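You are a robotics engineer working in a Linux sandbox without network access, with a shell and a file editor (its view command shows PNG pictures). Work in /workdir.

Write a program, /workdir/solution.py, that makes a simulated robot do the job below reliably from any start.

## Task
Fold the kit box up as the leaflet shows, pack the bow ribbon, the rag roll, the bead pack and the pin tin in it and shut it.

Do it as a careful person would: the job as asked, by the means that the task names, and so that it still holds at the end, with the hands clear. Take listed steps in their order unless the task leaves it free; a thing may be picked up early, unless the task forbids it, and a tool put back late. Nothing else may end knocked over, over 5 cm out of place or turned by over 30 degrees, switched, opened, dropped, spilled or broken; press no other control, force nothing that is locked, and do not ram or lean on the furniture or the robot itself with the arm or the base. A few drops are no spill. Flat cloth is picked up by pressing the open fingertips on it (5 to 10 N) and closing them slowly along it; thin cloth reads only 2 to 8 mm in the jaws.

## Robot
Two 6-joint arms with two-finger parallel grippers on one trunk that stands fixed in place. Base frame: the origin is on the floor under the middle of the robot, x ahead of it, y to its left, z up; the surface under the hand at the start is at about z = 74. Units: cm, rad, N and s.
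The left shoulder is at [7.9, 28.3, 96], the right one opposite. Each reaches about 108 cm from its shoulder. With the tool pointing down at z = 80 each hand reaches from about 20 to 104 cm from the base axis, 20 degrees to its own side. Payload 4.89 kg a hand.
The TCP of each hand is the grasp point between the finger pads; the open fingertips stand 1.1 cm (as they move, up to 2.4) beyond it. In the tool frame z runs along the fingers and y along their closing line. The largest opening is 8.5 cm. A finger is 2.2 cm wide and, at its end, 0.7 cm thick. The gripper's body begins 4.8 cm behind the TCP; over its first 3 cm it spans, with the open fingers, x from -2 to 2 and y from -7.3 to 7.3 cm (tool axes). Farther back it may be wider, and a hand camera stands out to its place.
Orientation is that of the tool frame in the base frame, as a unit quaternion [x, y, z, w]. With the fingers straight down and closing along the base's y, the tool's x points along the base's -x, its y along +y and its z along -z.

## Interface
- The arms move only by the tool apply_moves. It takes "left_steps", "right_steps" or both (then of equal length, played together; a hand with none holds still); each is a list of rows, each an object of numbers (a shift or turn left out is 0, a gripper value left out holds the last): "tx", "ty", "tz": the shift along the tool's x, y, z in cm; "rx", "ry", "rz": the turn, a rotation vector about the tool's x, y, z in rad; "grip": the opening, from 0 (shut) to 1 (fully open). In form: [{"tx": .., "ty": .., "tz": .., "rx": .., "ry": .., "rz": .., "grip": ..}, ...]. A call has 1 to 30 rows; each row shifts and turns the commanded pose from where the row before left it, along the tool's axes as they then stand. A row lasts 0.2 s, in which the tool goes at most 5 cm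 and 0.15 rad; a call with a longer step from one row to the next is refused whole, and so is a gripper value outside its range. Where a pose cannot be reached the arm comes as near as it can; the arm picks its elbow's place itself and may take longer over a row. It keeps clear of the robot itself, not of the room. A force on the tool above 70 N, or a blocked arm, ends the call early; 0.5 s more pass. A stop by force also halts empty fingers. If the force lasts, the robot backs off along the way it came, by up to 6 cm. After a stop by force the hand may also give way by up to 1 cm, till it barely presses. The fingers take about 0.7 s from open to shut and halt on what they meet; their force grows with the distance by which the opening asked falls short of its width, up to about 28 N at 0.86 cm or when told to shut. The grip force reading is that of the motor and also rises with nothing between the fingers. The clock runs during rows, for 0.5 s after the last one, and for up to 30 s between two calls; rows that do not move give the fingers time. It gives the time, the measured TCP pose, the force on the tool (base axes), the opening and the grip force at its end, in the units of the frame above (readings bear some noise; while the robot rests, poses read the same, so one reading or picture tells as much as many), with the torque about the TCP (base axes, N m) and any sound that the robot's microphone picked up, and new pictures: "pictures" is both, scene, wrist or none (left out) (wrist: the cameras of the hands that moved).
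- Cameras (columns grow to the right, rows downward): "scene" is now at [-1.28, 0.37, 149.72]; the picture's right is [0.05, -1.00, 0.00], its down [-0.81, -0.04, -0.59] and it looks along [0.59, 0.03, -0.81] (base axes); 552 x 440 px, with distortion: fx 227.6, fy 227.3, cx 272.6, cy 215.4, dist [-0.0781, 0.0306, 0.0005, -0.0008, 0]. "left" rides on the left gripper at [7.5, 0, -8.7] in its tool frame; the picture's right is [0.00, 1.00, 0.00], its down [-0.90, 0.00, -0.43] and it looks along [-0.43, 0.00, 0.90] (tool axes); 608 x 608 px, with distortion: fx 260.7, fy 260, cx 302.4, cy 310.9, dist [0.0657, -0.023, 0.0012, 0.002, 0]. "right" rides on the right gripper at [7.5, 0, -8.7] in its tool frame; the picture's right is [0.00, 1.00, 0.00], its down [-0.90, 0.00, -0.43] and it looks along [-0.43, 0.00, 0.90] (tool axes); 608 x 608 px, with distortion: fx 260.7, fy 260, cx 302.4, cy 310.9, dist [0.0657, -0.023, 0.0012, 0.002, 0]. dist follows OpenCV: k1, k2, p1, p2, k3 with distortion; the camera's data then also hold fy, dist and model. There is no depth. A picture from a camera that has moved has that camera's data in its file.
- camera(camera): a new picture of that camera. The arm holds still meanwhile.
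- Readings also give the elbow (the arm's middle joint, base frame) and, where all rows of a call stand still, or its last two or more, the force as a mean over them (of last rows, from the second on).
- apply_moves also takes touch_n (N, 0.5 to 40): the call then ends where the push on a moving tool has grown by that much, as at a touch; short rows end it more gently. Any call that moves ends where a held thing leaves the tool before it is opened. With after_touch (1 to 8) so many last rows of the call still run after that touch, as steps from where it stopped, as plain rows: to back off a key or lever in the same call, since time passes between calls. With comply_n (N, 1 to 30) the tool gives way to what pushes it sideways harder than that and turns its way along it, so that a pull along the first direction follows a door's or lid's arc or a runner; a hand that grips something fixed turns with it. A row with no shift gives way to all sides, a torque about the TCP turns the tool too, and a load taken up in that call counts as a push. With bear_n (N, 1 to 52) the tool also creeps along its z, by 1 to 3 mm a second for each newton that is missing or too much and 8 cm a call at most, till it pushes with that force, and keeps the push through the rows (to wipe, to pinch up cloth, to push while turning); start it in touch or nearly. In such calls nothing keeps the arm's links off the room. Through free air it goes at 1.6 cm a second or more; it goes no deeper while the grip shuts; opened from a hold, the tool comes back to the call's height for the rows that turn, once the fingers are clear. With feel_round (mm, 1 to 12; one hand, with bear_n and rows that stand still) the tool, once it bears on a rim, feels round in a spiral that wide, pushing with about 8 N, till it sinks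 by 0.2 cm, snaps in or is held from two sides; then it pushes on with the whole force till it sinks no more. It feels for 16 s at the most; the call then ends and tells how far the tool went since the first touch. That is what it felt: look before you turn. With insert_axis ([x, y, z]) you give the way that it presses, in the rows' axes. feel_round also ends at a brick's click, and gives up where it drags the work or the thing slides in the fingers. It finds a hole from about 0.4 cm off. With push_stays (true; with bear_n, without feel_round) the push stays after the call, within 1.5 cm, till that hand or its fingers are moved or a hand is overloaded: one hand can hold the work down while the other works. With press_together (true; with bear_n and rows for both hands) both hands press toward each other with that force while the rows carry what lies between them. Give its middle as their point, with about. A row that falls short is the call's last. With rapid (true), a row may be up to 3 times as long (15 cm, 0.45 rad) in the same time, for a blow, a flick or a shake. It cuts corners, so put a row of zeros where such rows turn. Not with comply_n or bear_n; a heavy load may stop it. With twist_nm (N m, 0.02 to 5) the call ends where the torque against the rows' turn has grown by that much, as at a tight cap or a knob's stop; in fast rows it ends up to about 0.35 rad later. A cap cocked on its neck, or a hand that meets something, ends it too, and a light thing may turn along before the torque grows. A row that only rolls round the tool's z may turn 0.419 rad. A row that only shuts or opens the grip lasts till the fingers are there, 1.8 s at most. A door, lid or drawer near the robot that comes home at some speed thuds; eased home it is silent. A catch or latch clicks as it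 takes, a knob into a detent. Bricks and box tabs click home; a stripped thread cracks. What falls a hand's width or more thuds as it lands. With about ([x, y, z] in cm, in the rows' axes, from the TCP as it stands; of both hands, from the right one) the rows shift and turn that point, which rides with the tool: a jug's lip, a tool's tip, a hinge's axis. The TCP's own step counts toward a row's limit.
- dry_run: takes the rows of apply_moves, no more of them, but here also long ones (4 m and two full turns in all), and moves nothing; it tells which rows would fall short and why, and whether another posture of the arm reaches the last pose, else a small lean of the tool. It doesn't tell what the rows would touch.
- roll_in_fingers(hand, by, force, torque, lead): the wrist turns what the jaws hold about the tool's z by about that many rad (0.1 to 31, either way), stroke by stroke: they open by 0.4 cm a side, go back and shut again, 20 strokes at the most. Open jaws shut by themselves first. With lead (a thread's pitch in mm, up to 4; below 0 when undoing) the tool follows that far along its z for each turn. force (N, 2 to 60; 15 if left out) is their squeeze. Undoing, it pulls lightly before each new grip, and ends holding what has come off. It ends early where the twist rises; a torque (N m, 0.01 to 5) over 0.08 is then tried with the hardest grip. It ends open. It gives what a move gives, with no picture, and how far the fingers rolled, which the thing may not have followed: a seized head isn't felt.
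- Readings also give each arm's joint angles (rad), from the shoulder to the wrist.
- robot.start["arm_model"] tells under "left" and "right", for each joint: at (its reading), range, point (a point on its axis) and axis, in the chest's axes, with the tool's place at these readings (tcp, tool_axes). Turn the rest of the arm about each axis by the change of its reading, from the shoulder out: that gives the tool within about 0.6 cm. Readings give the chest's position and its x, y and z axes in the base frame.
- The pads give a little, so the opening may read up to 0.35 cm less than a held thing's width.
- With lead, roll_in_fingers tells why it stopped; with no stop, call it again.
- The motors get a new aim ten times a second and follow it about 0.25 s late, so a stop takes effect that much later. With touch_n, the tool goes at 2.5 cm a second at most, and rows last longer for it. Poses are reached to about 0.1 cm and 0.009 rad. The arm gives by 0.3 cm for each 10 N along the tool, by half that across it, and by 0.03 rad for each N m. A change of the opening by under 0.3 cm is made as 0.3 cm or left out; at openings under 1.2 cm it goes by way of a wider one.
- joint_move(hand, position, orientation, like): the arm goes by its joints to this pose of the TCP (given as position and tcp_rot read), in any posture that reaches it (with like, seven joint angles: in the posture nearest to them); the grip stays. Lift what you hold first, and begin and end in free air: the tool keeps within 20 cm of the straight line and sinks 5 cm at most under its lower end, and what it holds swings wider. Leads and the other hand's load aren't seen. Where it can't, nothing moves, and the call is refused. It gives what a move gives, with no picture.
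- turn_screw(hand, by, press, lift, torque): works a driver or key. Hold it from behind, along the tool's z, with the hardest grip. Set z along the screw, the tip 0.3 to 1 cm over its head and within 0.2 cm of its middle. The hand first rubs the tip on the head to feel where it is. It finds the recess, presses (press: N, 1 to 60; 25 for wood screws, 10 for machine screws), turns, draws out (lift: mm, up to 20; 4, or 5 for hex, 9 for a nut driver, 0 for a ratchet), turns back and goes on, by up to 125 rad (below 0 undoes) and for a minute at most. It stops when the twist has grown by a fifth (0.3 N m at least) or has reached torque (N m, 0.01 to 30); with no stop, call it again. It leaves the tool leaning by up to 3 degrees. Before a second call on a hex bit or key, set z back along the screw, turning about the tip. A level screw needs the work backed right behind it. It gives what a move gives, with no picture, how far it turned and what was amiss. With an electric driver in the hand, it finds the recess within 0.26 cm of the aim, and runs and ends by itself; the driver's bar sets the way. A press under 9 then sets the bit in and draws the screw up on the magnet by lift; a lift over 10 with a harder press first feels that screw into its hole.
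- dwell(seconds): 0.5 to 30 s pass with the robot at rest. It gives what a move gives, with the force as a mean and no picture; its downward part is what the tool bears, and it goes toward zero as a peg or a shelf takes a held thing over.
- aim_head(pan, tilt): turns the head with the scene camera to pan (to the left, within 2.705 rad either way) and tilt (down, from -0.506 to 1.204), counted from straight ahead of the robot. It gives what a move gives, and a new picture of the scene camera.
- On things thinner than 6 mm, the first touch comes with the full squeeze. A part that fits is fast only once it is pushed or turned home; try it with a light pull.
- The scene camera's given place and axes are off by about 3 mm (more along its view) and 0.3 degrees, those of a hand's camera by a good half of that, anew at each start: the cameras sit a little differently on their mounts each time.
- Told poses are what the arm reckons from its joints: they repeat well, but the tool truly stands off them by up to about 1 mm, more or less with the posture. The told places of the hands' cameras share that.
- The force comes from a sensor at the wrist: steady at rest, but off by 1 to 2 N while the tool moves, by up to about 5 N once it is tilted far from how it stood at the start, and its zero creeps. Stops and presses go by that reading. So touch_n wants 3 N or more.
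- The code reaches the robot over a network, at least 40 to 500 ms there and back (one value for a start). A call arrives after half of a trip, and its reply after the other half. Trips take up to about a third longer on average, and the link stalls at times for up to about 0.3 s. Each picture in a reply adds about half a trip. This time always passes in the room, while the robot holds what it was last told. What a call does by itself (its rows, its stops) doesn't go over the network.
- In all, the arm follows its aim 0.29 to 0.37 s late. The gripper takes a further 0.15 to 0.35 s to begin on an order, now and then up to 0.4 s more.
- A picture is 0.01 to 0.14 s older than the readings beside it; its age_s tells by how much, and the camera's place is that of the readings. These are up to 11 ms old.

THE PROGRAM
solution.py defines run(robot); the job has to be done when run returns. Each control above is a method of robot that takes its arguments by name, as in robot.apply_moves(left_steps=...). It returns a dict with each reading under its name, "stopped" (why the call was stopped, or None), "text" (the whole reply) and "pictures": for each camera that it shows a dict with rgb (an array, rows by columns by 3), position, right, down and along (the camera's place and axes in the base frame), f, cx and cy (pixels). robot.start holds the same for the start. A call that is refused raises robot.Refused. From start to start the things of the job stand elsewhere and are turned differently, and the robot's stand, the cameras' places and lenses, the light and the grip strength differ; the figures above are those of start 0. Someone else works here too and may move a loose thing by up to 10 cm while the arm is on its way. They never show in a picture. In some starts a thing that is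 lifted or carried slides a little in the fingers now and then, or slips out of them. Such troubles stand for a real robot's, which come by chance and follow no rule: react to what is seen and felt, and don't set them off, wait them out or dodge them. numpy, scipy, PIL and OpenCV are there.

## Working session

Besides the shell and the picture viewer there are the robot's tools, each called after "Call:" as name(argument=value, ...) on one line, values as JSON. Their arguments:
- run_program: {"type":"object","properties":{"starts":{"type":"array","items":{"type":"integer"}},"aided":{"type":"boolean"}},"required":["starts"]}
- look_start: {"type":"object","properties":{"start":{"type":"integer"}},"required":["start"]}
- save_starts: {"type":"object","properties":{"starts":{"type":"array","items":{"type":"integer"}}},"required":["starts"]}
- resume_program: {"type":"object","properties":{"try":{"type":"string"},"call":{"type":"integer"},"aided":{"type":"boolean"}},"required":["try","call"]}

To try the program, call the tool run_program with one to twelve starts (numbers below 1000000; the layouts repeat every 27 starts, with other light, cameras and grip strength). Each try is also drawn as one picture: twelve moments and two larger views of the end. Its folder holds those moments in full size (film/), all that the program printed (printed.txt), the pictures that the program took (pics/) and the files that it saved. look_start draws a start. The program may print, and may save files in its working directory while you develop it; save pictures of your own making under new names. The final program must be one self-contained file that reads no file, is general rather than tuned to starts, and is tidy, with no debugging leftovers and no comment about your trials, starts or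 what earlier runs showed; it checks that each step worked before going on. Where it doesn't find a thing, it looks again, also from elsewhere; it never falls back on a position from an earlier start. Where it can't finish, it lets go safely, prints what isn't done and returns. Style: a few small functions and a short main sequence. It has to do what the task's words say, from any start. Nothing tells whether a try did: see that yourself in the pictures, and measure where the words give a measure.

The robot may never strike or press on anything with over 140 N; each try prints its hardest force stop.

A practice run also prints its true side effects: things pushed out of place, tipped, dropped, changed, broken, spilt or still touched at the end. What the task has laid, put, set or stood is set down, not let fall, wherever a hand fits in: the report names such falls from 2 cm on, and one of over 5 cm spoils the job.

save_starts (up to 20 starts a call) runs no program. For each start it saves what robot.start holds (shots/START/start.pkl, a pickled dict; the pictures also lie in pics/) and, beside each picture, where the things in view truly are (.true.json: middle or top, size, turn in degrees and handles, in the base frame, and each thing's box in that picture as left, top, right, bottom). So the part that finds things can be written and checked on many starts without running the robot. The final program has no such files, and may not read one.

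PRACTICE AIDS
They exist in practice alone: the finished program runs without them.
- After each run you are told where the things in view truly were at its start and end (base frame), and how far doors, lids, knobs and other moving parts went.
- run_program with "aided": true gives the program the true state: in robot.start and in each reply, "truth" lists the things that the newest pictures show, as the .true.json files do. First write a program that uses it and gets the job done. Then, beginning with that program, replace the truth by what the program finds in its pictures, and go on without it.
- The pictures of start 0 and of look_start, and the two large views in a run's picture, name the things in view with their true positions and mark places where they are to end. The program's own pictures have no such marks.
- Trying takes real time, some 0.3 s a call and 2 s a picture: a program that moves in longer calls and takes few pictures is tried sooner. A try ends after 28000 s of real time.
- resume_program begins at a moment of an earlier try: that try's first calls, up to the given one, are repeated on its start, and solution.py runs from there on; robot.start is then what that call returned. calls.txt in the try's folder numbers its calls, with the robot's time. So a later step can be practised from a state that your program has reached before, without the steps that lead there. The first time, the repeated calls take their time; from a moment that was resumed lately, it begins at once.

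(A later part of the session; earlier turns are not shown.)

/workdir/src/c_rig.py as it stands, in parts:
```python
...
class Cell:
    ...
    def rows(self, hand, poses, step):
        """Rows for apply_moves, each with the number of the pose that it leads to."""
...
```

```bash
cd /workdir; for d in $(ls -d runs/* | tail -3); do echo == $d; cut -c1-170 $d/log.txt; done
```

```text
== runs/089_start52
[839] start fr=50 to=1 in=0 ls=85 rs=89 lfe=93 rfe=93 F [ 0.  -0.3  1.5] gap 2.97 ff 0 box [-0.  -0.1  0. ] z 74.10
[842] grip fr=51 to=0 in=0 ls=85 rs=89 lfe=93 rfe=93 F [ 0.2 -0.5  1.7] gap 0.29 ff 34 box [-0.  -0.1  0. ] z 74.20
[846] key 0 [88 12 12] fr=90 to=10 in=10 ls=85 rs=89 lfe=93 rfe=93 F [-0.9 -0.1 -0.1] gap 0.29 ff 34 box [ 0.  -0.1 -0.2] z 74.20
[849] key 1 [91 35 29] fr=91 to=45 in=18 ls=85 rs=88 lfe=93 rfe=93 F [-2.3 -1.1 -0.3] gap 0.29 ff 33 box [ 0.   0.2 -0.1] z 74.20
[851] key 2 [91 35 29] fr=91 to=45 in=18 ls=85 rs=88 lfe=93 rfe=93 F [-1.8 -0.8 -1.2] gap 0.33 ff 11 box [-0.   0.1 -0.1] z 74.20
[853] key 3 [91 36 30] fr=91 to=46 in=16 ls=85 rs=88 lfe=93 rfe=93 F [-2.4 -0.4  1.2] gap 3.04 ff 1 box [0.  0.5 0. ] z 74.10
[856] key 4 [91 42 33] fr=91 to=50 in=15 ls=85 rs=88 lfe=94 rfe=93 F [-0.1 -0.4  2.8] gap 3.04 ff 2 box [ 0.   0.6 -0. ] z 74.10
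[859] key 5 [91 45 35] fr=91 to=55 in=15 ls=85 rs=88 lfe=95 rfe=93 F [ 2.1 -0.4  4.8] gap 2.99 ff 0 box [0.  0.6 0. ] z 74.10
[862] key 6 [91 45 35] fr=82 to=66 in=15 ls=85 rs=88 lfe=94 rfe=93 F [-0.5  0.9  4.4] gap 0.00 ff 28 box [0.  0.8 0. ] z 74.10
[864] key 7 [91 45 35] fr=83 to=68 in=14 ls=85 rs=88 lfe=94 rfe=93 F [-1.4 -0.5  4.4] gap 0.00 ff 31 box [0.  0.9 0.1] z 74.10
[868] key 8 [91 45 38] fr=84 to=72 in=14 ls=85 rs=88 lfe=94 rfe=93 F [ 0.8 -0.1  2.9] gap 3.08 ff 0 box [0.  0.9 0.1] z 74.10
[873] key 9 [90 90 25] fr=84 to=87 in=29 ls=91 rs=91 lfe=90 rfe=90 F [ 1.9  4.3 19.7] gap 3.12 ff 3 box [0.  0.8 0.2] z 74.20
[876] key 10 [90 70 15] fr=82 to=74 in=19 ls=86 rs=89 lfe=89 rfe=89 F [-0.9 -0.6  1.7] gap 2.99 ff 0 box [0.  0.9 0.1] z 74.10
[879] key 11 [90 70 15] fr=76 to=76 in=20 ls=86 rs=89 lfe=88 rfe=89 F [-0.8  1.   2.4] gap 6.51 ff 1 box [ 0.   1.2 -0. ] z 74.10
[882] key 12 [90 72 16] fr=75 to=77 in=20 ls=86 rs=89 lfe=88 rfe=89 F [ 0.8 -0.4  4.1] gap 6.56 ff 1 box [0.  1.2 0.1] z 74.10
[884] key 13 [90 76 18] fr=76 to=83 in=23 ls=88 rs=89 lfe=90 rfe=89 F [ 0.7 -0.8  4.5] gap 5.39 ff 2 box [0.  1.2 0.2] z 74.10
[886] key 14 [90 90 35] fr=82 to=45 in=85 ls=90 rs=90 lfe=90 rfe=89 F [ 0.8  2.8 16.5] gap 3.76 ff 7 box [-0.   1.   0.1] z 74.10
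[889] key 15 [90 90 60] fr=88 to=76 in=81 ls=90 rs=90 lfe=90 rfe=90 F [-0.1  0.   0.9] gap 2.24 ff 3 box [0.  0.4 0.1] z 74.10
[891] down fr=88 to=81 in=73 ls=89 rs=89 lfe=90 rfe=90 F [-0.7  0.2  2.3] gap 3.23 ff 1 box [0.  0.1 0.1] z 74.10
[894] pinch fr=90 to=71 in=109 ls=88 rs=88 lfe=90 rfe=90 F [-0.7  1.   1.8] gap 0.92 ff 22 box [0.  0.  0.2] z 74.20
[897] open fr=90 to=72 in=107 ls=88 rs=88 lfe=90 rfe=90 F [-0.5  0.1  0.3] gap 4.99 ff 0 box [ 0.  -0.   0.2] z 74.20
[898] up fr=90 to=72 in=107 ls=88 rs=88 lfe=90 rfe=90 F [-0.7 -0.1 -0.6] gap 4.99 ff 0 box [ 0.  -0.   0.2] z 74.20
[902]    ! right run 1742 heard: click, click [ 7.6  0.3 40.4]
[902] press fr=90 to=91 in=88 ls=89 rs=89 lfe=90 rfe=90 F [ 7.6  0.3 40.4] gap 0.00 ff 28 box [ 0.  -0.   0.1] z 74.20
[905] end fr=90 to=92 in=87 ls=89 rs=89 lfe=90 rfe=90 F [-0.6 -0.5 -0.2] gap 0.00 ff 31 box [ 0.  -0.   0.1] z 74.20
== runs/090_start36
[955] start fr=50 to=1 in=0 ls=87 rs=88 lfe=92 rfe=94 F [-0.2 -2.4  0.2] gap 3.00 ff 0 box [-0.  -0.1 -0.2] z 74.20
[958] grip fr=50 to=0 in=-0 ls=87 rs=88 lfe=92 rfe=94 F [ 0.2 -2.5  0.3] gap 0.27 ff 26 box [-0.  -0.1 -0.2] z 74.20
[962] key 0 [88 12 12] fr=90 to=10 in=10 ls=87 rs=88 lfe=92 rfe=94 F [0.3 0.4 0.6] gap 0.27 ff 26 box [-0.1 -0.1 -0. ] z 74.20
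[965] key 1 [91 35 29] fr=90 to=46 in=18 ls=87 rs=88 lfe=92 rfe=94 F [2.1 0.8 1.4] gap 0.33 ff 26 box [-0.1  0.2  0.2] z 74.20
[967] key 2 [91 35 29] fr=90 to=46 in=17 ls=87 rs=88 lfe=92 rfe=94 F [1.4 0.9 1.5] gap 0.33 ff 8 box [-0.1  0.2  0.1] z 74.20
[970] key 3 [91 36 30] fr=90 to=47 in=14 ls=87 rs=88 lfe=92 rfe=94 F [1.  1.  3.8] gap 3.09 ff 1 box [-0.1  0.4  0.3] z 74.10
[973] key 4 [91 42 33] fr=91 to=51 in=14 ls=87 rs=88 lfe=92 rfe=94 F [0.8 0.1 4. ] gap 3.09 ff 1 box [-0.1  0.5  0.2] z 74.10
[975] key 5 [91 45 35] fr=90 to=56 in=14 ls=87 rs=88 lfe=92 rfe=94 F [ 0.6 -1.5  4. ] gap 3.03 ff 0 box [-0.1  0.6  0.2] z 74.10
[978] key 6 [91 45 35] fr=80 to=69 in=14 ls=87 rs=88 lfe=92 rfe=94 F [-0.4 -0.6  3.3] gap 0.00 ff 21 box [-0.1  0.8  0.1] z 74.10
[981] key 7 [91 45 35] fr=81 to=70 in=13 ls=87 rs=88 lfe=92 rfe=94 F [-0.3 -0.1  2.8] gap 0.00 ff 25 box [-0.1  0.8  0.2] z 74.20
[985] key 8 [91 45 38] fr=83 to=73 in=13 ls=87 rs=88 lfe=92 rfe=94 F [-0.4 -0.5  2.6] gap 3.09 ff 0 box [-0.1  0.8  0.2] z 74.10
[989] key 9 [90 90 25] fr=83 to=87 in=27 ls=90 rs=91 lfe=90 F [ 2.6  4.5 17.1] gap 3.15 ff 2 box [-0.1  0.8  0.3] z 74.20
[992] key 10 [90 70 15] fr=83 to=72 in=18 ls=88 rs=88 lfe=89 rfe=90 F [-0.3 -0.6  1.1] gap 3.00 ff 0 box [-0.1  0.8  0.2] z 74.10
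[995] key 11 [90 70 15] fr=74 to=79 in=19 ls=88 rs=88 lfe=89 rfe=90 F [ 0.2 -0.2  2.1] gap 6.57 ff 1 box [-0.1  1.2  0.4] z 74.10
[997] key 12 [90 72 16] fr=72 to=80 in=19 ls=88 rs=88 lfe=89 rfe=90 F [ 1.1 -2.   2.9] gap 6.60 ff 2 box [-0.1  1.2  0.3] z 74.10
[999] key 13 [90 76 18] fr=73 to=85 in=23 ls=89 rs=89 lfe=92 rfe=93 F [-0.7 -3.   3.5] gap 5.43 ff 2 box [-0.1  1.2  0.3] z 74.10
[1008] key 14 [90 90 35] fr=84 to=59 in=75 ls=91 rs=91 lfe=89 F [-0.3 -0.5  2.9] gap 3.63 ff 1 box [-0.2  0.5  0.4] z 74.20
[1012] key 15 [90 90 60] fr=88 to=77 in=80 ls=91 rs=91 lfe=90 rfe=90 F [-0.3 -0.8  0.7] gap 2.28 ff 2 box [-0.   0.4  0.1] z 74.10
[1015] down fr=88 to=79 in=76 ls=90 rs=90 lfe=90 rfe=90 F [-0.4 -0.   2.2] gap 3.24 ff 1 box [-0.   0.1  0. ] z 74.10
[1018] pinch fr=90 to=71 in=109 ls=88 rs=88 lfe=90 rfe=90 F [ 0.1 -0.8  5. ] gap 0.93 ff 23 box [-0.   0.  -0.2] z 74.20
[1020] open fr=90 to=72 in=107 ls=88 rs=88 lfe=90 rfe=90 F [-0.6 -0.4 -0.1] gap 5.01 ff 0 box [-0.   0.  -0.1] z 74.20
[1022] up fr=90 to=72 in=107 ls=88 rs=88 lfe=90 rfe=90 F [-0.1 -0.2 -0.2] gap 5.01 ff 0 box [-0.   0.  -0.1] z 74.20
[1025]    ! right run 1742 heard: click, click [ 9.  -0.2 38.7]
[1025] press fr=90 to=91 in=88 ls=89 rs=89 lfe=90 rfe=90 F [ 9.  -0.2 38.7] gap 0.00 ff 21 box [ 0.   0.  -0.2] z 74.20
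[1028] end fr=90 to=91 in=88 ls=89 rs=89 lfe=90 rfe=90 F [ 0.  -0.2  0.4] gap 0.00 ff 19 box [-0.   0.  -0.2] z 74.20
== runs/091_start31
[912] start fr=48 to=0 in=0 ls=86 rs=88 lfe=91 rfe=93 F [-0.6  0.7  0.4] gap 3.04 ff 0 box [ 0.  -0.1  0.2] z 74.20
[915] grip fr=48 to=-0 in=-0 ls=86 rs=88 lfe=91 rfe=93 F [-0.1  0.1  0.6] gap 0.29 ff 37 box [ 0.  -0.   0.1] z 74.20
[919] key 0 [88 12 12] fr=90 to=10 in=10 ls=86 rs=88 lfe=91 rfe=93 F [-0.1  0.1 -1.4] gap 0.29 ff 36 box [ 0.  -0.2  0.1] z 74.20
[922] key 1 [91 35 29] fr=91 to=45 in=18 ls=86 rs=88 lfe=92 rfe=93 F [ 0.4 -1.1 -1.1] gap 0.33 ff 37 box [ 0.1 -0.   0. ] z 74.20
[923] key 2 [91 35 29] fr=90 to=45 in=18 ls=86 rs=88 lfe=92 rfe=93 F [ 0.6 -1.5 -1.3] gap 0.33 ff 12 box [ 0.1 -0.   0.1] z 74.20
[926] key 3 [91 36 30] fr=90 to=46 in=15 ls=86 rs=88 lfe=92 rfe=93 F [0.3 0.2 2. ] gap 3.04 ff 1 box [0.1 0.3 0. ] z 74.10
[929] key 4 [91 42 33] fr=91 to=50 in=15 ls=86 rs=88 lfe=92 rfe=93 F [0.8 0.8 1.5] gap 3.04 ff 1 box [0.1 0.4 0.1] z 74.10
[931] key 5 [91 45 35] fr=91 to=55 in=14 ls=86 rs=88 lfe=93 rfe=93 F [1.7 0.1 4.1] gap 3.00 ff 0 box [0.  0.5 0. ] z 74.10
[935] key 6 [91 45 35] fr=86 to=62 in=14 ls=86 rs=88 lfe=93 rfe=93 F [0.2 0.7 2.7] gap 0.00 ff 30 box [0.  0.7 0.2] z 74.20
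[936] key 7 [91 45 35] fr=87 to=62 in=14 ls=86 rs=88 lfe=93 rfe=93 F [0.4 0.5 2.1] gap 0.00 ff 30 box [0.  0.7 0.1] z 74.10
[940] key 8 [91 45 38] fr=88 to=63 in=13 ls=86 rs=88 lfe=93 rfe=93 F [-0.7  1.2  3.1] gap 3.08 ff 0 box [0.1 0.8 0. ] z 74.10
[944] key 9 [90 90 25] fr=89 to=96 in=16 ls=90 rs=90 lfe=90 rfe=90 F [ 3.1 -0.3 15.5] gap 2.16 ff 4 box [0.1 0.8 0.1] z 74.10
[946] key 10 [90 70 15] fr=85 to=75 in=11 ls=87 rs=88 lfe=90 rfe=89 F [0.2 0.2 0.4] gap 3.00 ff 0 box [0.  0.9 0. ] z 74.10
[949] key 11 [90 70 15] fr=74 to=84 in=12 ls=87 rs=88 lfe=90 rfe=89 F [-0.5  1.1  1.4] gap 6.60 ff 0 box [ 0.1  1.3 -0. ] z 74.10
[951] key 12 [90 72 16] fr=73 to=85 in=12 ls=87 rs=88 lfe=90 rfe=89 F [-0.2  0.9  3.2] gap 6.60 ff 1 box [0.1 1.4 0. ] z 74.10
[953] key 13 [90 76 18] fr=73 to=89 in=15 ls=89 rs=89 lfe=93 rfe=92 F [-0.2 -0.2  2.4] gap 5.43 ff 1 box [0.  1.4 0. ] z 74.10
[956] key 14 [90 90 35] fr=77 to=51 in=72 ls=91 rs=90 lfe=92 rfe=91 F [ 2.5  8.  21.7] gap 3.87 ff 10 box [-0.   1.2 -0. ] z 74.10
[959] key 15 [90 90 60] fr=88 to=64 in=93 ls=90 rs=90 lfe=90 rfe=90 F [-1.3  1.4  1.3] gap 2.24 ff 2 box [ 0.1  0.3 -0. ] z 74.10
[961] down fr=88 to=66 in=87 ls=90 rs=90 lfe=90 rfe=90 F [-0.   0.6  0.5] gap 3.28 ff 2 box [ 0.1  0.  -0. ] z 74.10
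[964] pinch fr=90 to=70 in=110 ls=90 rs=90 lfe=90 rfe=90 F [ 0.5  1.2 -1.5] gap 0.92 ff 28 box [ 0.  0. -0.] z 74.20
[966] open fr=82 to=54 in=73 ls=89 rs=89 lfe=89 rfe=89 F [-0.   1.1 -0.3] gap 5.04 ff 1 box [ 0.1 -1.4 -0.1] z 74.10
[967] up fr=74 to=47 in=72 ls=89 rs=89 lfe=88 rfe=88 F [ 0.2  0.4 -1.8] gap 5.12 ff 4 box [ 0.1 -1.8 -0. ] z 80.80
[970] press fr=79 to=20 in=105 ls=90 rs=90 lfe=89 rfe=89 F [ 0.7  0.2 -1.6] gap 4.72 ff 38 box [ 0.1 -1.2  0.1] z 76.50
[973] end fr=79 to=20 in=105 ls=90 rs=90 lfe=89 rfe=89 F [ 0.6  0.1 -2.2] gap 4.72 ff 39 box [ 0.1 -1.2 -0.1] z 83.60
```

```bash
cd /workdir && ls runs/091_start31/pics/*.png | head -30 | xargs -n1 basename | tr '\n' ' '; cat > crop.py <<'E'
import sys,glob,cv2,numpy as np
# crop.py x0 y0 size out run:idx,idx ...
x0,y0,size,out=map(int,sys.argv[1:5]); rows=[]
for a in sys.argv[5:]:
    run,idx=a.split(':'); F=sorted(glob.glob(f'runs/{run}*/pics/*.png')); row=[]
    for i in idx.split(','):
        im=cv2.imread(F[int(i)])[y0:y0+size,x0:x0+size]; im=cv2.resize(im,(out,out),interpolation=cv2.INTER_CUBIC); cv2.putText(im,run[:3]+' '+F[int(i)].split('/')[-1][:-4],(4,14),0,0.5,(0,255,255),1); row.append(im)
    rows.append(np.hstack(row))
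cv2.imwrite('m1.png',np.vstack(rows))
E
python3 crop.py 140 200 330 330 091:10,11,12,15,16 089:10,11,12,15,16
```

```text
305_right.png 307_right.png 309_right.png 311_right.png 313_right.png 315_right.png 317_right.png 319_right.png 322_right.png 324_right.png 326_right.png 328_right.png 330_right.png 332_right.png 334_right.png 336_right.png 338_right.png 341_right.png 343_right.png 345_right.png 347_right.png 349_right.png 351_right.png 353_right.png 
```

View /workdir/m1.png

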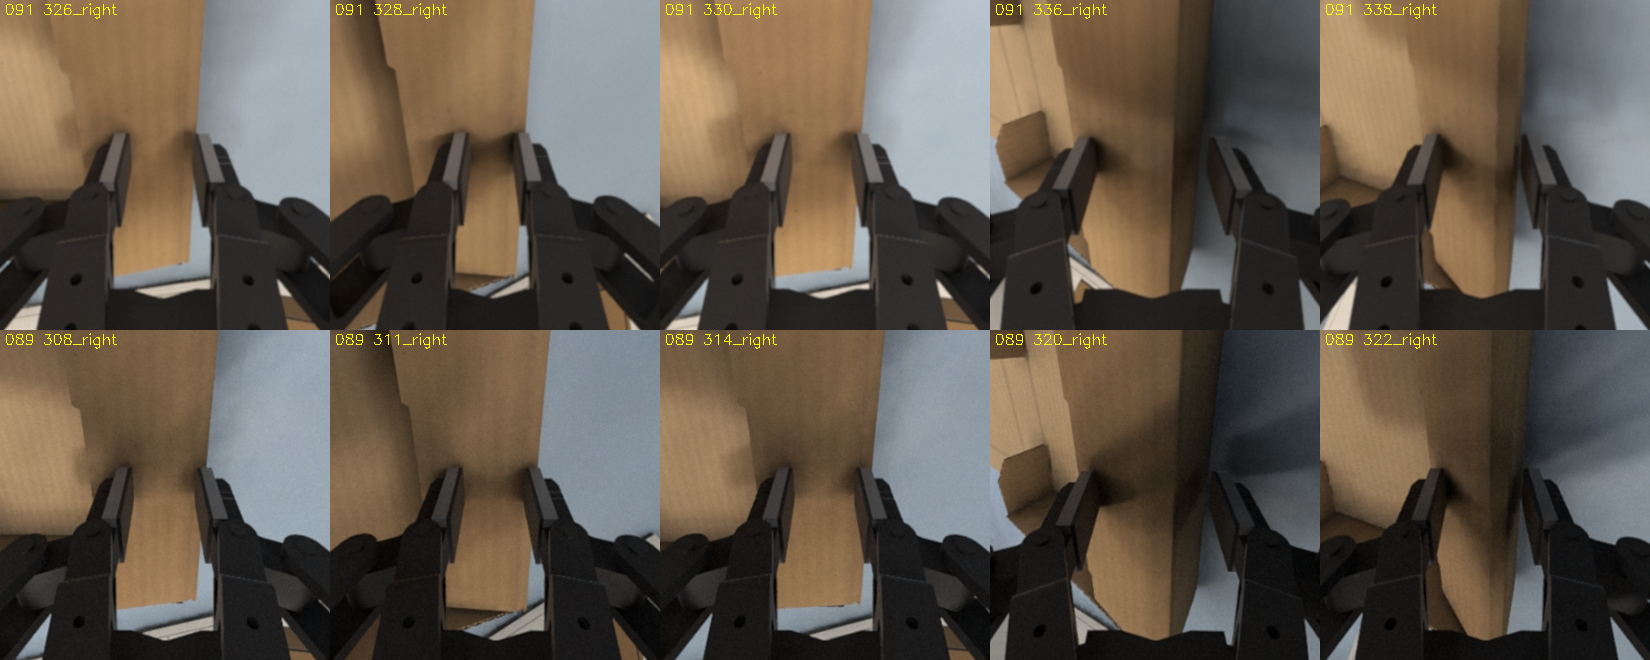

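```bash
cd /workdir && ls && wc -l src/*.py && cat src/a_geom.py
```

```text
avg.npy
crop.py
devutil.py
ed.py
exp.py
layouts.pkl
m1.png
m2.png
mk.sh
mock.py
mock1.txt
mock2.txt
mont.py
o0.txt
o1.txt
o2.txt
old
p.sh
pic.py
pics
rec.py
replay.py
runs
shots
show_truth.py
solution.py
src
src_bak_1620
start0
stuck.pkl
t10.py
t11.py
t12.py
t13.py
t14.py
t15.py
t16.py
t17.py
t18.py
t19.py
t20.py
t21.py
t22.py
t23.py
t30.py
t31.py
t32.py
t7.py
t8.py
t9.py
top.py
  290 src/a_geom.py
  191 src/b_see.py
  188 src/c_rig.py
  174 src/d_fit.py
  158 src/d_look.py
   53 src/dev.py
  413 src/e_fold.py
  147 src/f_pack.py
   46 src/g_main.py
  106 src/z_dev.py
 1766 total
"""Fold the kit box, pack the four goods and shut the lid.

Card springs back, so each panel is bent past its place.  After every move the box is measured
again, by fitting a hinged model of it to the edges in the hands' pictures.  Units: cm, degrees, N.
"""
import contextlib
import itertools
import re
from collections import namedtuple

import cv2
import numpy as np
from scipy import ndimage
from scipy.linalg import block_diag
from scipy.spatial import ConvexHull, cKDTree
from scipy.spatial.distance import cdist
from scipy.spatial.transform import Rotation

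X, Y, Z = np.eye(3)
TABLE = 74.0
NOTHING = np.zeros((1, 3)) - 99
SIDE = {'left': 1, 'right': -1}
OTHER = {'left': 'right', 'right': 'left'}


class Failed(Exception):
    """A step cannot be done."""


# ---------------------------------------------------------------- geometry
# A place is (origin, yaw).  A pose is (point between the fingertips, tool axes, opening).

def sin(a):
    return np.sin(np.radians(a))


def cos(a):
    return np.cos(np.radians(a))


def norm(v):
    return np.linalg.norm(v, axis=-1)


def unit(v):
    return v / np.maximum(norm(v), 1e-9)[..., None]


def rot(axis, angle):
    x, y, z = axis
    k = np.array([[0, -z, y], [z, 0, -x], [-y, x, 0]])
    return np.eye(3) + sin(angle) * k + (1 - cos(angle)) * k @ k


def heading(angle):
    return cos(angle) * X + sin(angle) * Y


def placed(points, place):
    return points @ rot(Z, place[1]).T + place[0]


def unplaced(points, place):
    return (points - place[0]) @ rot(Z, place[1])


def inverse(place):
    return unplaced(np.zeros(3), place), -place[1]


def carried(poses, R, t):
    return [(R @ tip + t, R @ axes, gap) for tip, axes, gap in poses]


def posed(poses, place):
    return carried(poses, rot(Z, place[1]), place[0])


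def upright(x):
    """Tool axes with the fingers down and the camera toward x."""
    return np.column_stack([x, (x[1], -x[0], 0), -Z])


def tip_length(gap):
    """How far the fingertips stand beyond the TCP."""
    return 0.96 * np.sqrt(5.715 ** 2 - (gap / 2 - 0.49) ** 2) - 3.042


def shifted(pose, by):
    return pose[0] + by, pose[1], pose[2]


def raised(pose, by):
    return shifted(pose, by * Z)


def backed(pose, by):
    return shifted(pose, -by * pose[1][:, 2])


def gaping(pose, gap):
    return pose[0], pose[1], gap


def turned(pose, point, axis, angle):
    R = rot(axis, angle)
    return point + R @ (pose[0] - point), R @ pose[1], pose[2]


def stack(poses):
    return tuple(np.array(part, float) for part in zip(*poses))


def between(keys, n):
    """n even steps from each key to the next, without the first key."""
    keys = np.array(keys, float)
    return [state for a, b in zip(keys, keys[1:]) for state in np.linspace(a, b, n + 1)[1:]]


def rectangle(x0, x1, y0, y1, z=0.0):
    return np.array([[x0, y0, z], [x1, y0, z], [x1, y1, z], [x0, y1, z]], float)


def trace(outline, step):
    """Points along a closed outline, with its direction at each."""
    points, ways = [], []
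    for a, b in zip(outline, np.roll(outline, -1, 0)):
        n = max(1, round(norm(b - a) / step))
        points += [a + (b - a) * (i + 0.5) / n for i in range(n)]
        ways += [unit(b - a)] * n
    return np.array(points), np.array(ways)


def sheet(outline, step=0.8):
    """Points all over a convex outline."""
    middle, rim = outline.mean(0), np.r_[outline, trace(outline, step)[0]]
    return np.concatenate([middle + k * (rim - middle) for k in (1, 0.75, 0.5, 0.25)])


def depth_inside(outline, points):
    """How far points lie within a convex outline, seen from above."""
    sides = ConvexHull(outline[:, :2]).equations
    return -(points[..., :2] @ sides[:, :2].T + sides[:, 2]).max(-1)


# ---------------------------------------------------------------- the arms

# Spheres of the hand: x, y, z in the tool's axes, radius, and how y follows the opening.
FINGER = [(0, 0.3, 1.3, 0.8, 0.5), (0, 0.5, -0.3, 1.0, 0.5), (0, 1.3, -2.6, 1.5, 0.47),
          (0, 3.2, -4.6, 1.6, 0.33), (0, 5.0, -6.5, 1.6, 0.14), (0, 2.2, -9.0, 2.5, 0.25)]
HAND = np.array([(x, s * y, z, r, s * k) for x, y, z, r, k in FINGER for s in (1, -1)]
                + [(0, 0, -6.8, 2.4, 0), (8.5, 0, -10.2, 2.2, 0), (5.3, 0, -11.7, 1.4, 0), (-3.8, 0, -10.4, 2.4, 0)]
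                + [(0, 0, z, 4.1, 0) for z in (-13, -16.5, -20, -24, -28)])
RADII = np.r_[HAND[:, 3], 4.3, 5.0, 4.3, 4.3, 4.3, 5.0, [4.6] * 8, [6.2] * 9]
TIPS, WRIST, UPPER_ARM = slice(0, 4), slice(0, 23), slice(38, None)
STAND = np.array([(16, y, z) for y in range(-58, 59, 2) for z in (72, 76, 80)]
                 + [(-8, 0, z) + r * heading(a) for a in range(0, 360, 30)
                    for z, r in [(z, 5) for z in range(84, 140, 4)] + [(142, 10), (148, 10)]], float)


def shoulder(hand):
    return np.array([6.0, 42.0 * SIDE[hand], 96.0])


def wrist_axes(hand, tip, z, gap):
    """Wrist centre, normal of the arm's plane and axis of the fifth joint."""
    w = tip - (24.2 + tip_length(gap))[:, None] * z
    v = w - shoulder(hand)
    a = np.arctan2(v[:, 1], v[:, 0]) + np.arcsin(np.clip(13.4 * SIDE[hand] / norm(v[:, :2]), -1, 1))
    n = np.column_stack([-np.sin(a), np.cos(a), 0 * a])
    return w, n, unit(np.cross(z, n))


def wrist_roll(hand, tip, R, gap):
    e = wrist_axes(hand, tip, R[:, :, 2], gap)[2]
    return np.arctan2((e * R[:, :, 1]).sum(1), -(e * R[:, :, 0]).sum(1))


def arm_spheres(hand, poses):
    """Sphere centres from the fingertips to the shoulder, and the room left in the joints."""
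    tip, R, gap = stack(poses)
    z, home = R[:, :, 2], shoulder(hand)
    local = np.repeat(HAND[None, :, :3], len(tip), 0)
    local[:, :, 1] += gap[:, None] * HAND[:, 4]
    local[:, :, 2] -= np.where(HAND[:, 2] > -5, 2.4, tip_length(gap)[:, None])
    w, n, e = wrist_axes(hand, tip, z, gap)
    inward = -SIDE[hand] * n
    wrist = w - 10 * e - 12.7 * inward
    v = wrist - 0.7 * inward - home
    far = norm(v)
    along = np.clip((far ** 2 + 42.5 ** 2 - 39.2 ** 2) / (2 * far), -42.5, 42.5)
    elbow = home + unit(v) * along[:, None] + np.cross(unit(v), n) * np.sqrt(42.5 ** 2 - along ** 2)[:, None]
    links = [w - 6.5 * e, w - 13 * e] + [wrist + k * inward for k in (10, 5.5, 1, -3)]
    links += [wrist + (elbow - wrist) * t for t in np.linspace(0.12, 0.88, 8)]
    links += [elbow, elbow + 7 * inward] + [elbow + (home - elbow) * t + 13.8 * inward for t in np.linspace(0, 1, 6)]
    centres = np.concatenate([tip[:, None] + local @ R.transpose(0, 2, 1), np.stack(links + [home + 0 * w], 1)], 1)
    own = norm(centres[:, WRIST, None] - centres[:, None, UPPER_ARM]) - RADII[WRIST, None] - RADII[UPPER_ARM]
    return centres, np.min([81.0 - far, far - 17, norm((w - home)[:, :2]) - 20, own.min((1, 2)) - 1,
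                            20 * (2.98 - np.abs(wrist_roll(hand, tip, R, gap))), 20 * (0.9 - np.abs((z * n).sum(1)))], 0)


def apart(a, b):
    """For each pose of one arm, its least distance from all poses of the other."""
    gaps = cdist(a.reshape(-1, 3), b.reshape(-1, 3)) - np.tile(RADII, len(a))[:, None] - np.tile(RADII, len(b))
    return gaps.reshape(len(a), -1).min(1)


def blend(hand, a, b):
    """Poses after a up to b, swinging round the shoulder and rolling the wrist the way that its joint allows."""
    tip, R, gap = stack([a, b])
    roll, v = wrist_roll(hand, tip, R, gap), tip - shoulder(hand)
    swing = np.degrees(np.arctan2(v[:, 1], v[:, 0]))
    ends = [np.r_[s, f, p @ rot(Z, s), axes[:, 2] @ rot(Z, s)] for s, f, p, axes in zip(swing, roll, v, R)]
    turn = abs(roll[1] - roll[0]) + np.radians(abs(swing[1] - swing[0])) + norm(R[1, :, 2] - R[0, :, 2])
    states = np.array(between(ends, 1 + int(max(norm(tip[1] - tip[0]) / 3, turn / 0.12))))
    tips, z = (np.array([rot(Z, s[0]) @ s[k:k + 3] for s in states]) for k in (2, 5))
    tips, z, gaps = tips + shoulder(hand), unit(z), np.full(len(z), gap[1])
    back = -wrist_axes(hand, tips, z, gaps)[2]
    x = np.cos(states[:, 1:2]) * back + np.sin(states[:, 1:2]) * np.cross(z, back)
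    return list(zip(tips, np.stack([x, np.cross(z, x), z], 2), gaps))[:-1] + [b]


# ---------------------------------------------------------------- the box
# Box frame: z up from the table, y toward the lid, the origin under the middle of the base.

Panel = namedtuple('Panel', 'parent crease way outline')


def box_panels():
    """Each panel of the flat blank, with a point on its crease and the way that leads from it."""
    def strip(half, y0, y1):
        return [(-half, y0), (-half, y1), (half, y1), (half, y0)]
    panels = {'base': (None, (0, 0), Y, strip(10.15, -9.16, 9.16)),
              'front': ('base', (0, -9.16), -Y, strip(10.3, -9.16, -14.46)),
              'top': ('front', (0, -14.46), -Y, strip(9.85, -14.46, -15.14)),
              'inner': ('top', (0, -15.14), -Y, [(-9.85, -15.14), (-9.6, -20.3), (9.6, -20.3), (9.85, -15.14)]),
              'back': ('base', (0, 9.16), Y, strip(10.15, 9.16, 14.45)),
              'lid': ('back', (0, 14.45), Y, strip(9.7, 14.45, 31.75)),
              'flap': ('lid', (0, 31.75), Y, [(-9.3, 31.75), (-8.05, 36.25), (8.05, 36.25), (9.3, 31.75)])}
    wing = [(9.7, 14.9), (11.45, 15.85), (12.9, 17.55), (14.2, 20.1), (14.2, 29.35), (9.7, 31.15)]
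    ear = [(10.45, 8.82), (10.45, 14.8), (14.3, 14.8), (15.3, 12.85), (15.3, 8.82)]
    side = [(10.15, -8.82), (15.5, -8.82), (15.5, 8.82), (10.15, 8.82)]
    for name, s in (('left', -1), ('right', 1)):
        panels[name + ' side'] = ('base', (10.15 * s, 0), s * X, np.multiply(side, (s, 1)))
        panels[name + ' wing'] = ('lid', (9.7 * s, 24.5), s * X, np.multiply(wing, (s, 1)))
        for end, t in (('front', -1), ('back', 1)):
            panels[f'{name} {end} ear'] = (name + ' side', (12.9 * s, 8.82 * t), t * Y, np.multiply(ear, (s, t)))
    return {name: Panel(parent, np.r_[crease, 0.15], way, np.c_[outline, np.full(len(outline), 0.15)])
            for name, (parent, crease, way, outline) in panels.items()}


PANELS = box_panels()
SHEETS = {name: sheet(panel.outline) for name, panel in PANELS.items()}
SIDES, WINGS = ('left side', 'right side'), ('left wing', 'right wing')
EARS = ('left front ear', 'right front ear', 'left back ear', 'right back ear')
ROLL, LID = ('front', 'top', 'inner'), ('back', 'lid', 'flap') + WINGS
FOOTING = np.r_[rectangle(-8, 8, -6, 7), [16 * Y]]


def family(name):
    """A panel and all that hang on it."""
    return [name] + [n for child, panel in PANELS.items() if panel.parent == name for n in family(child)]


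def folded(name, angles):
    """Turn and shift that take a panel from the flat blank to its place in the box frame."""
    parent, crease, way, _ = PANELS[name]
    if parent is None:
        return np.eye(3), np.zeros(3)
    R, t = folded(parent, angles)
    turn = rot((way[1], -way[0], 0), angles[name])
    return R @ turn, R @ (crease - turn @ crease) + t


def on_panel(name, angles, points):
    R, t = folded(name, angles)
    return points @ R.T + t


def locked(angles):
    return abs(angles['front'] - 90) < 5 and sum(angles[name] for name in ROLL) > 260


def upheld(angles):
    """A standing side is gripped a little farther in than it leans, lest each grip open it more."""
    return {**angles, **{name: min(angles[name] + 5, 90) for name in SIDES if angles[name] > 65}}


def card_points(angles, names=PANELS):
    return np.concatenate([on_panel(name, angles, SHEETS[name]) for name in names])
```

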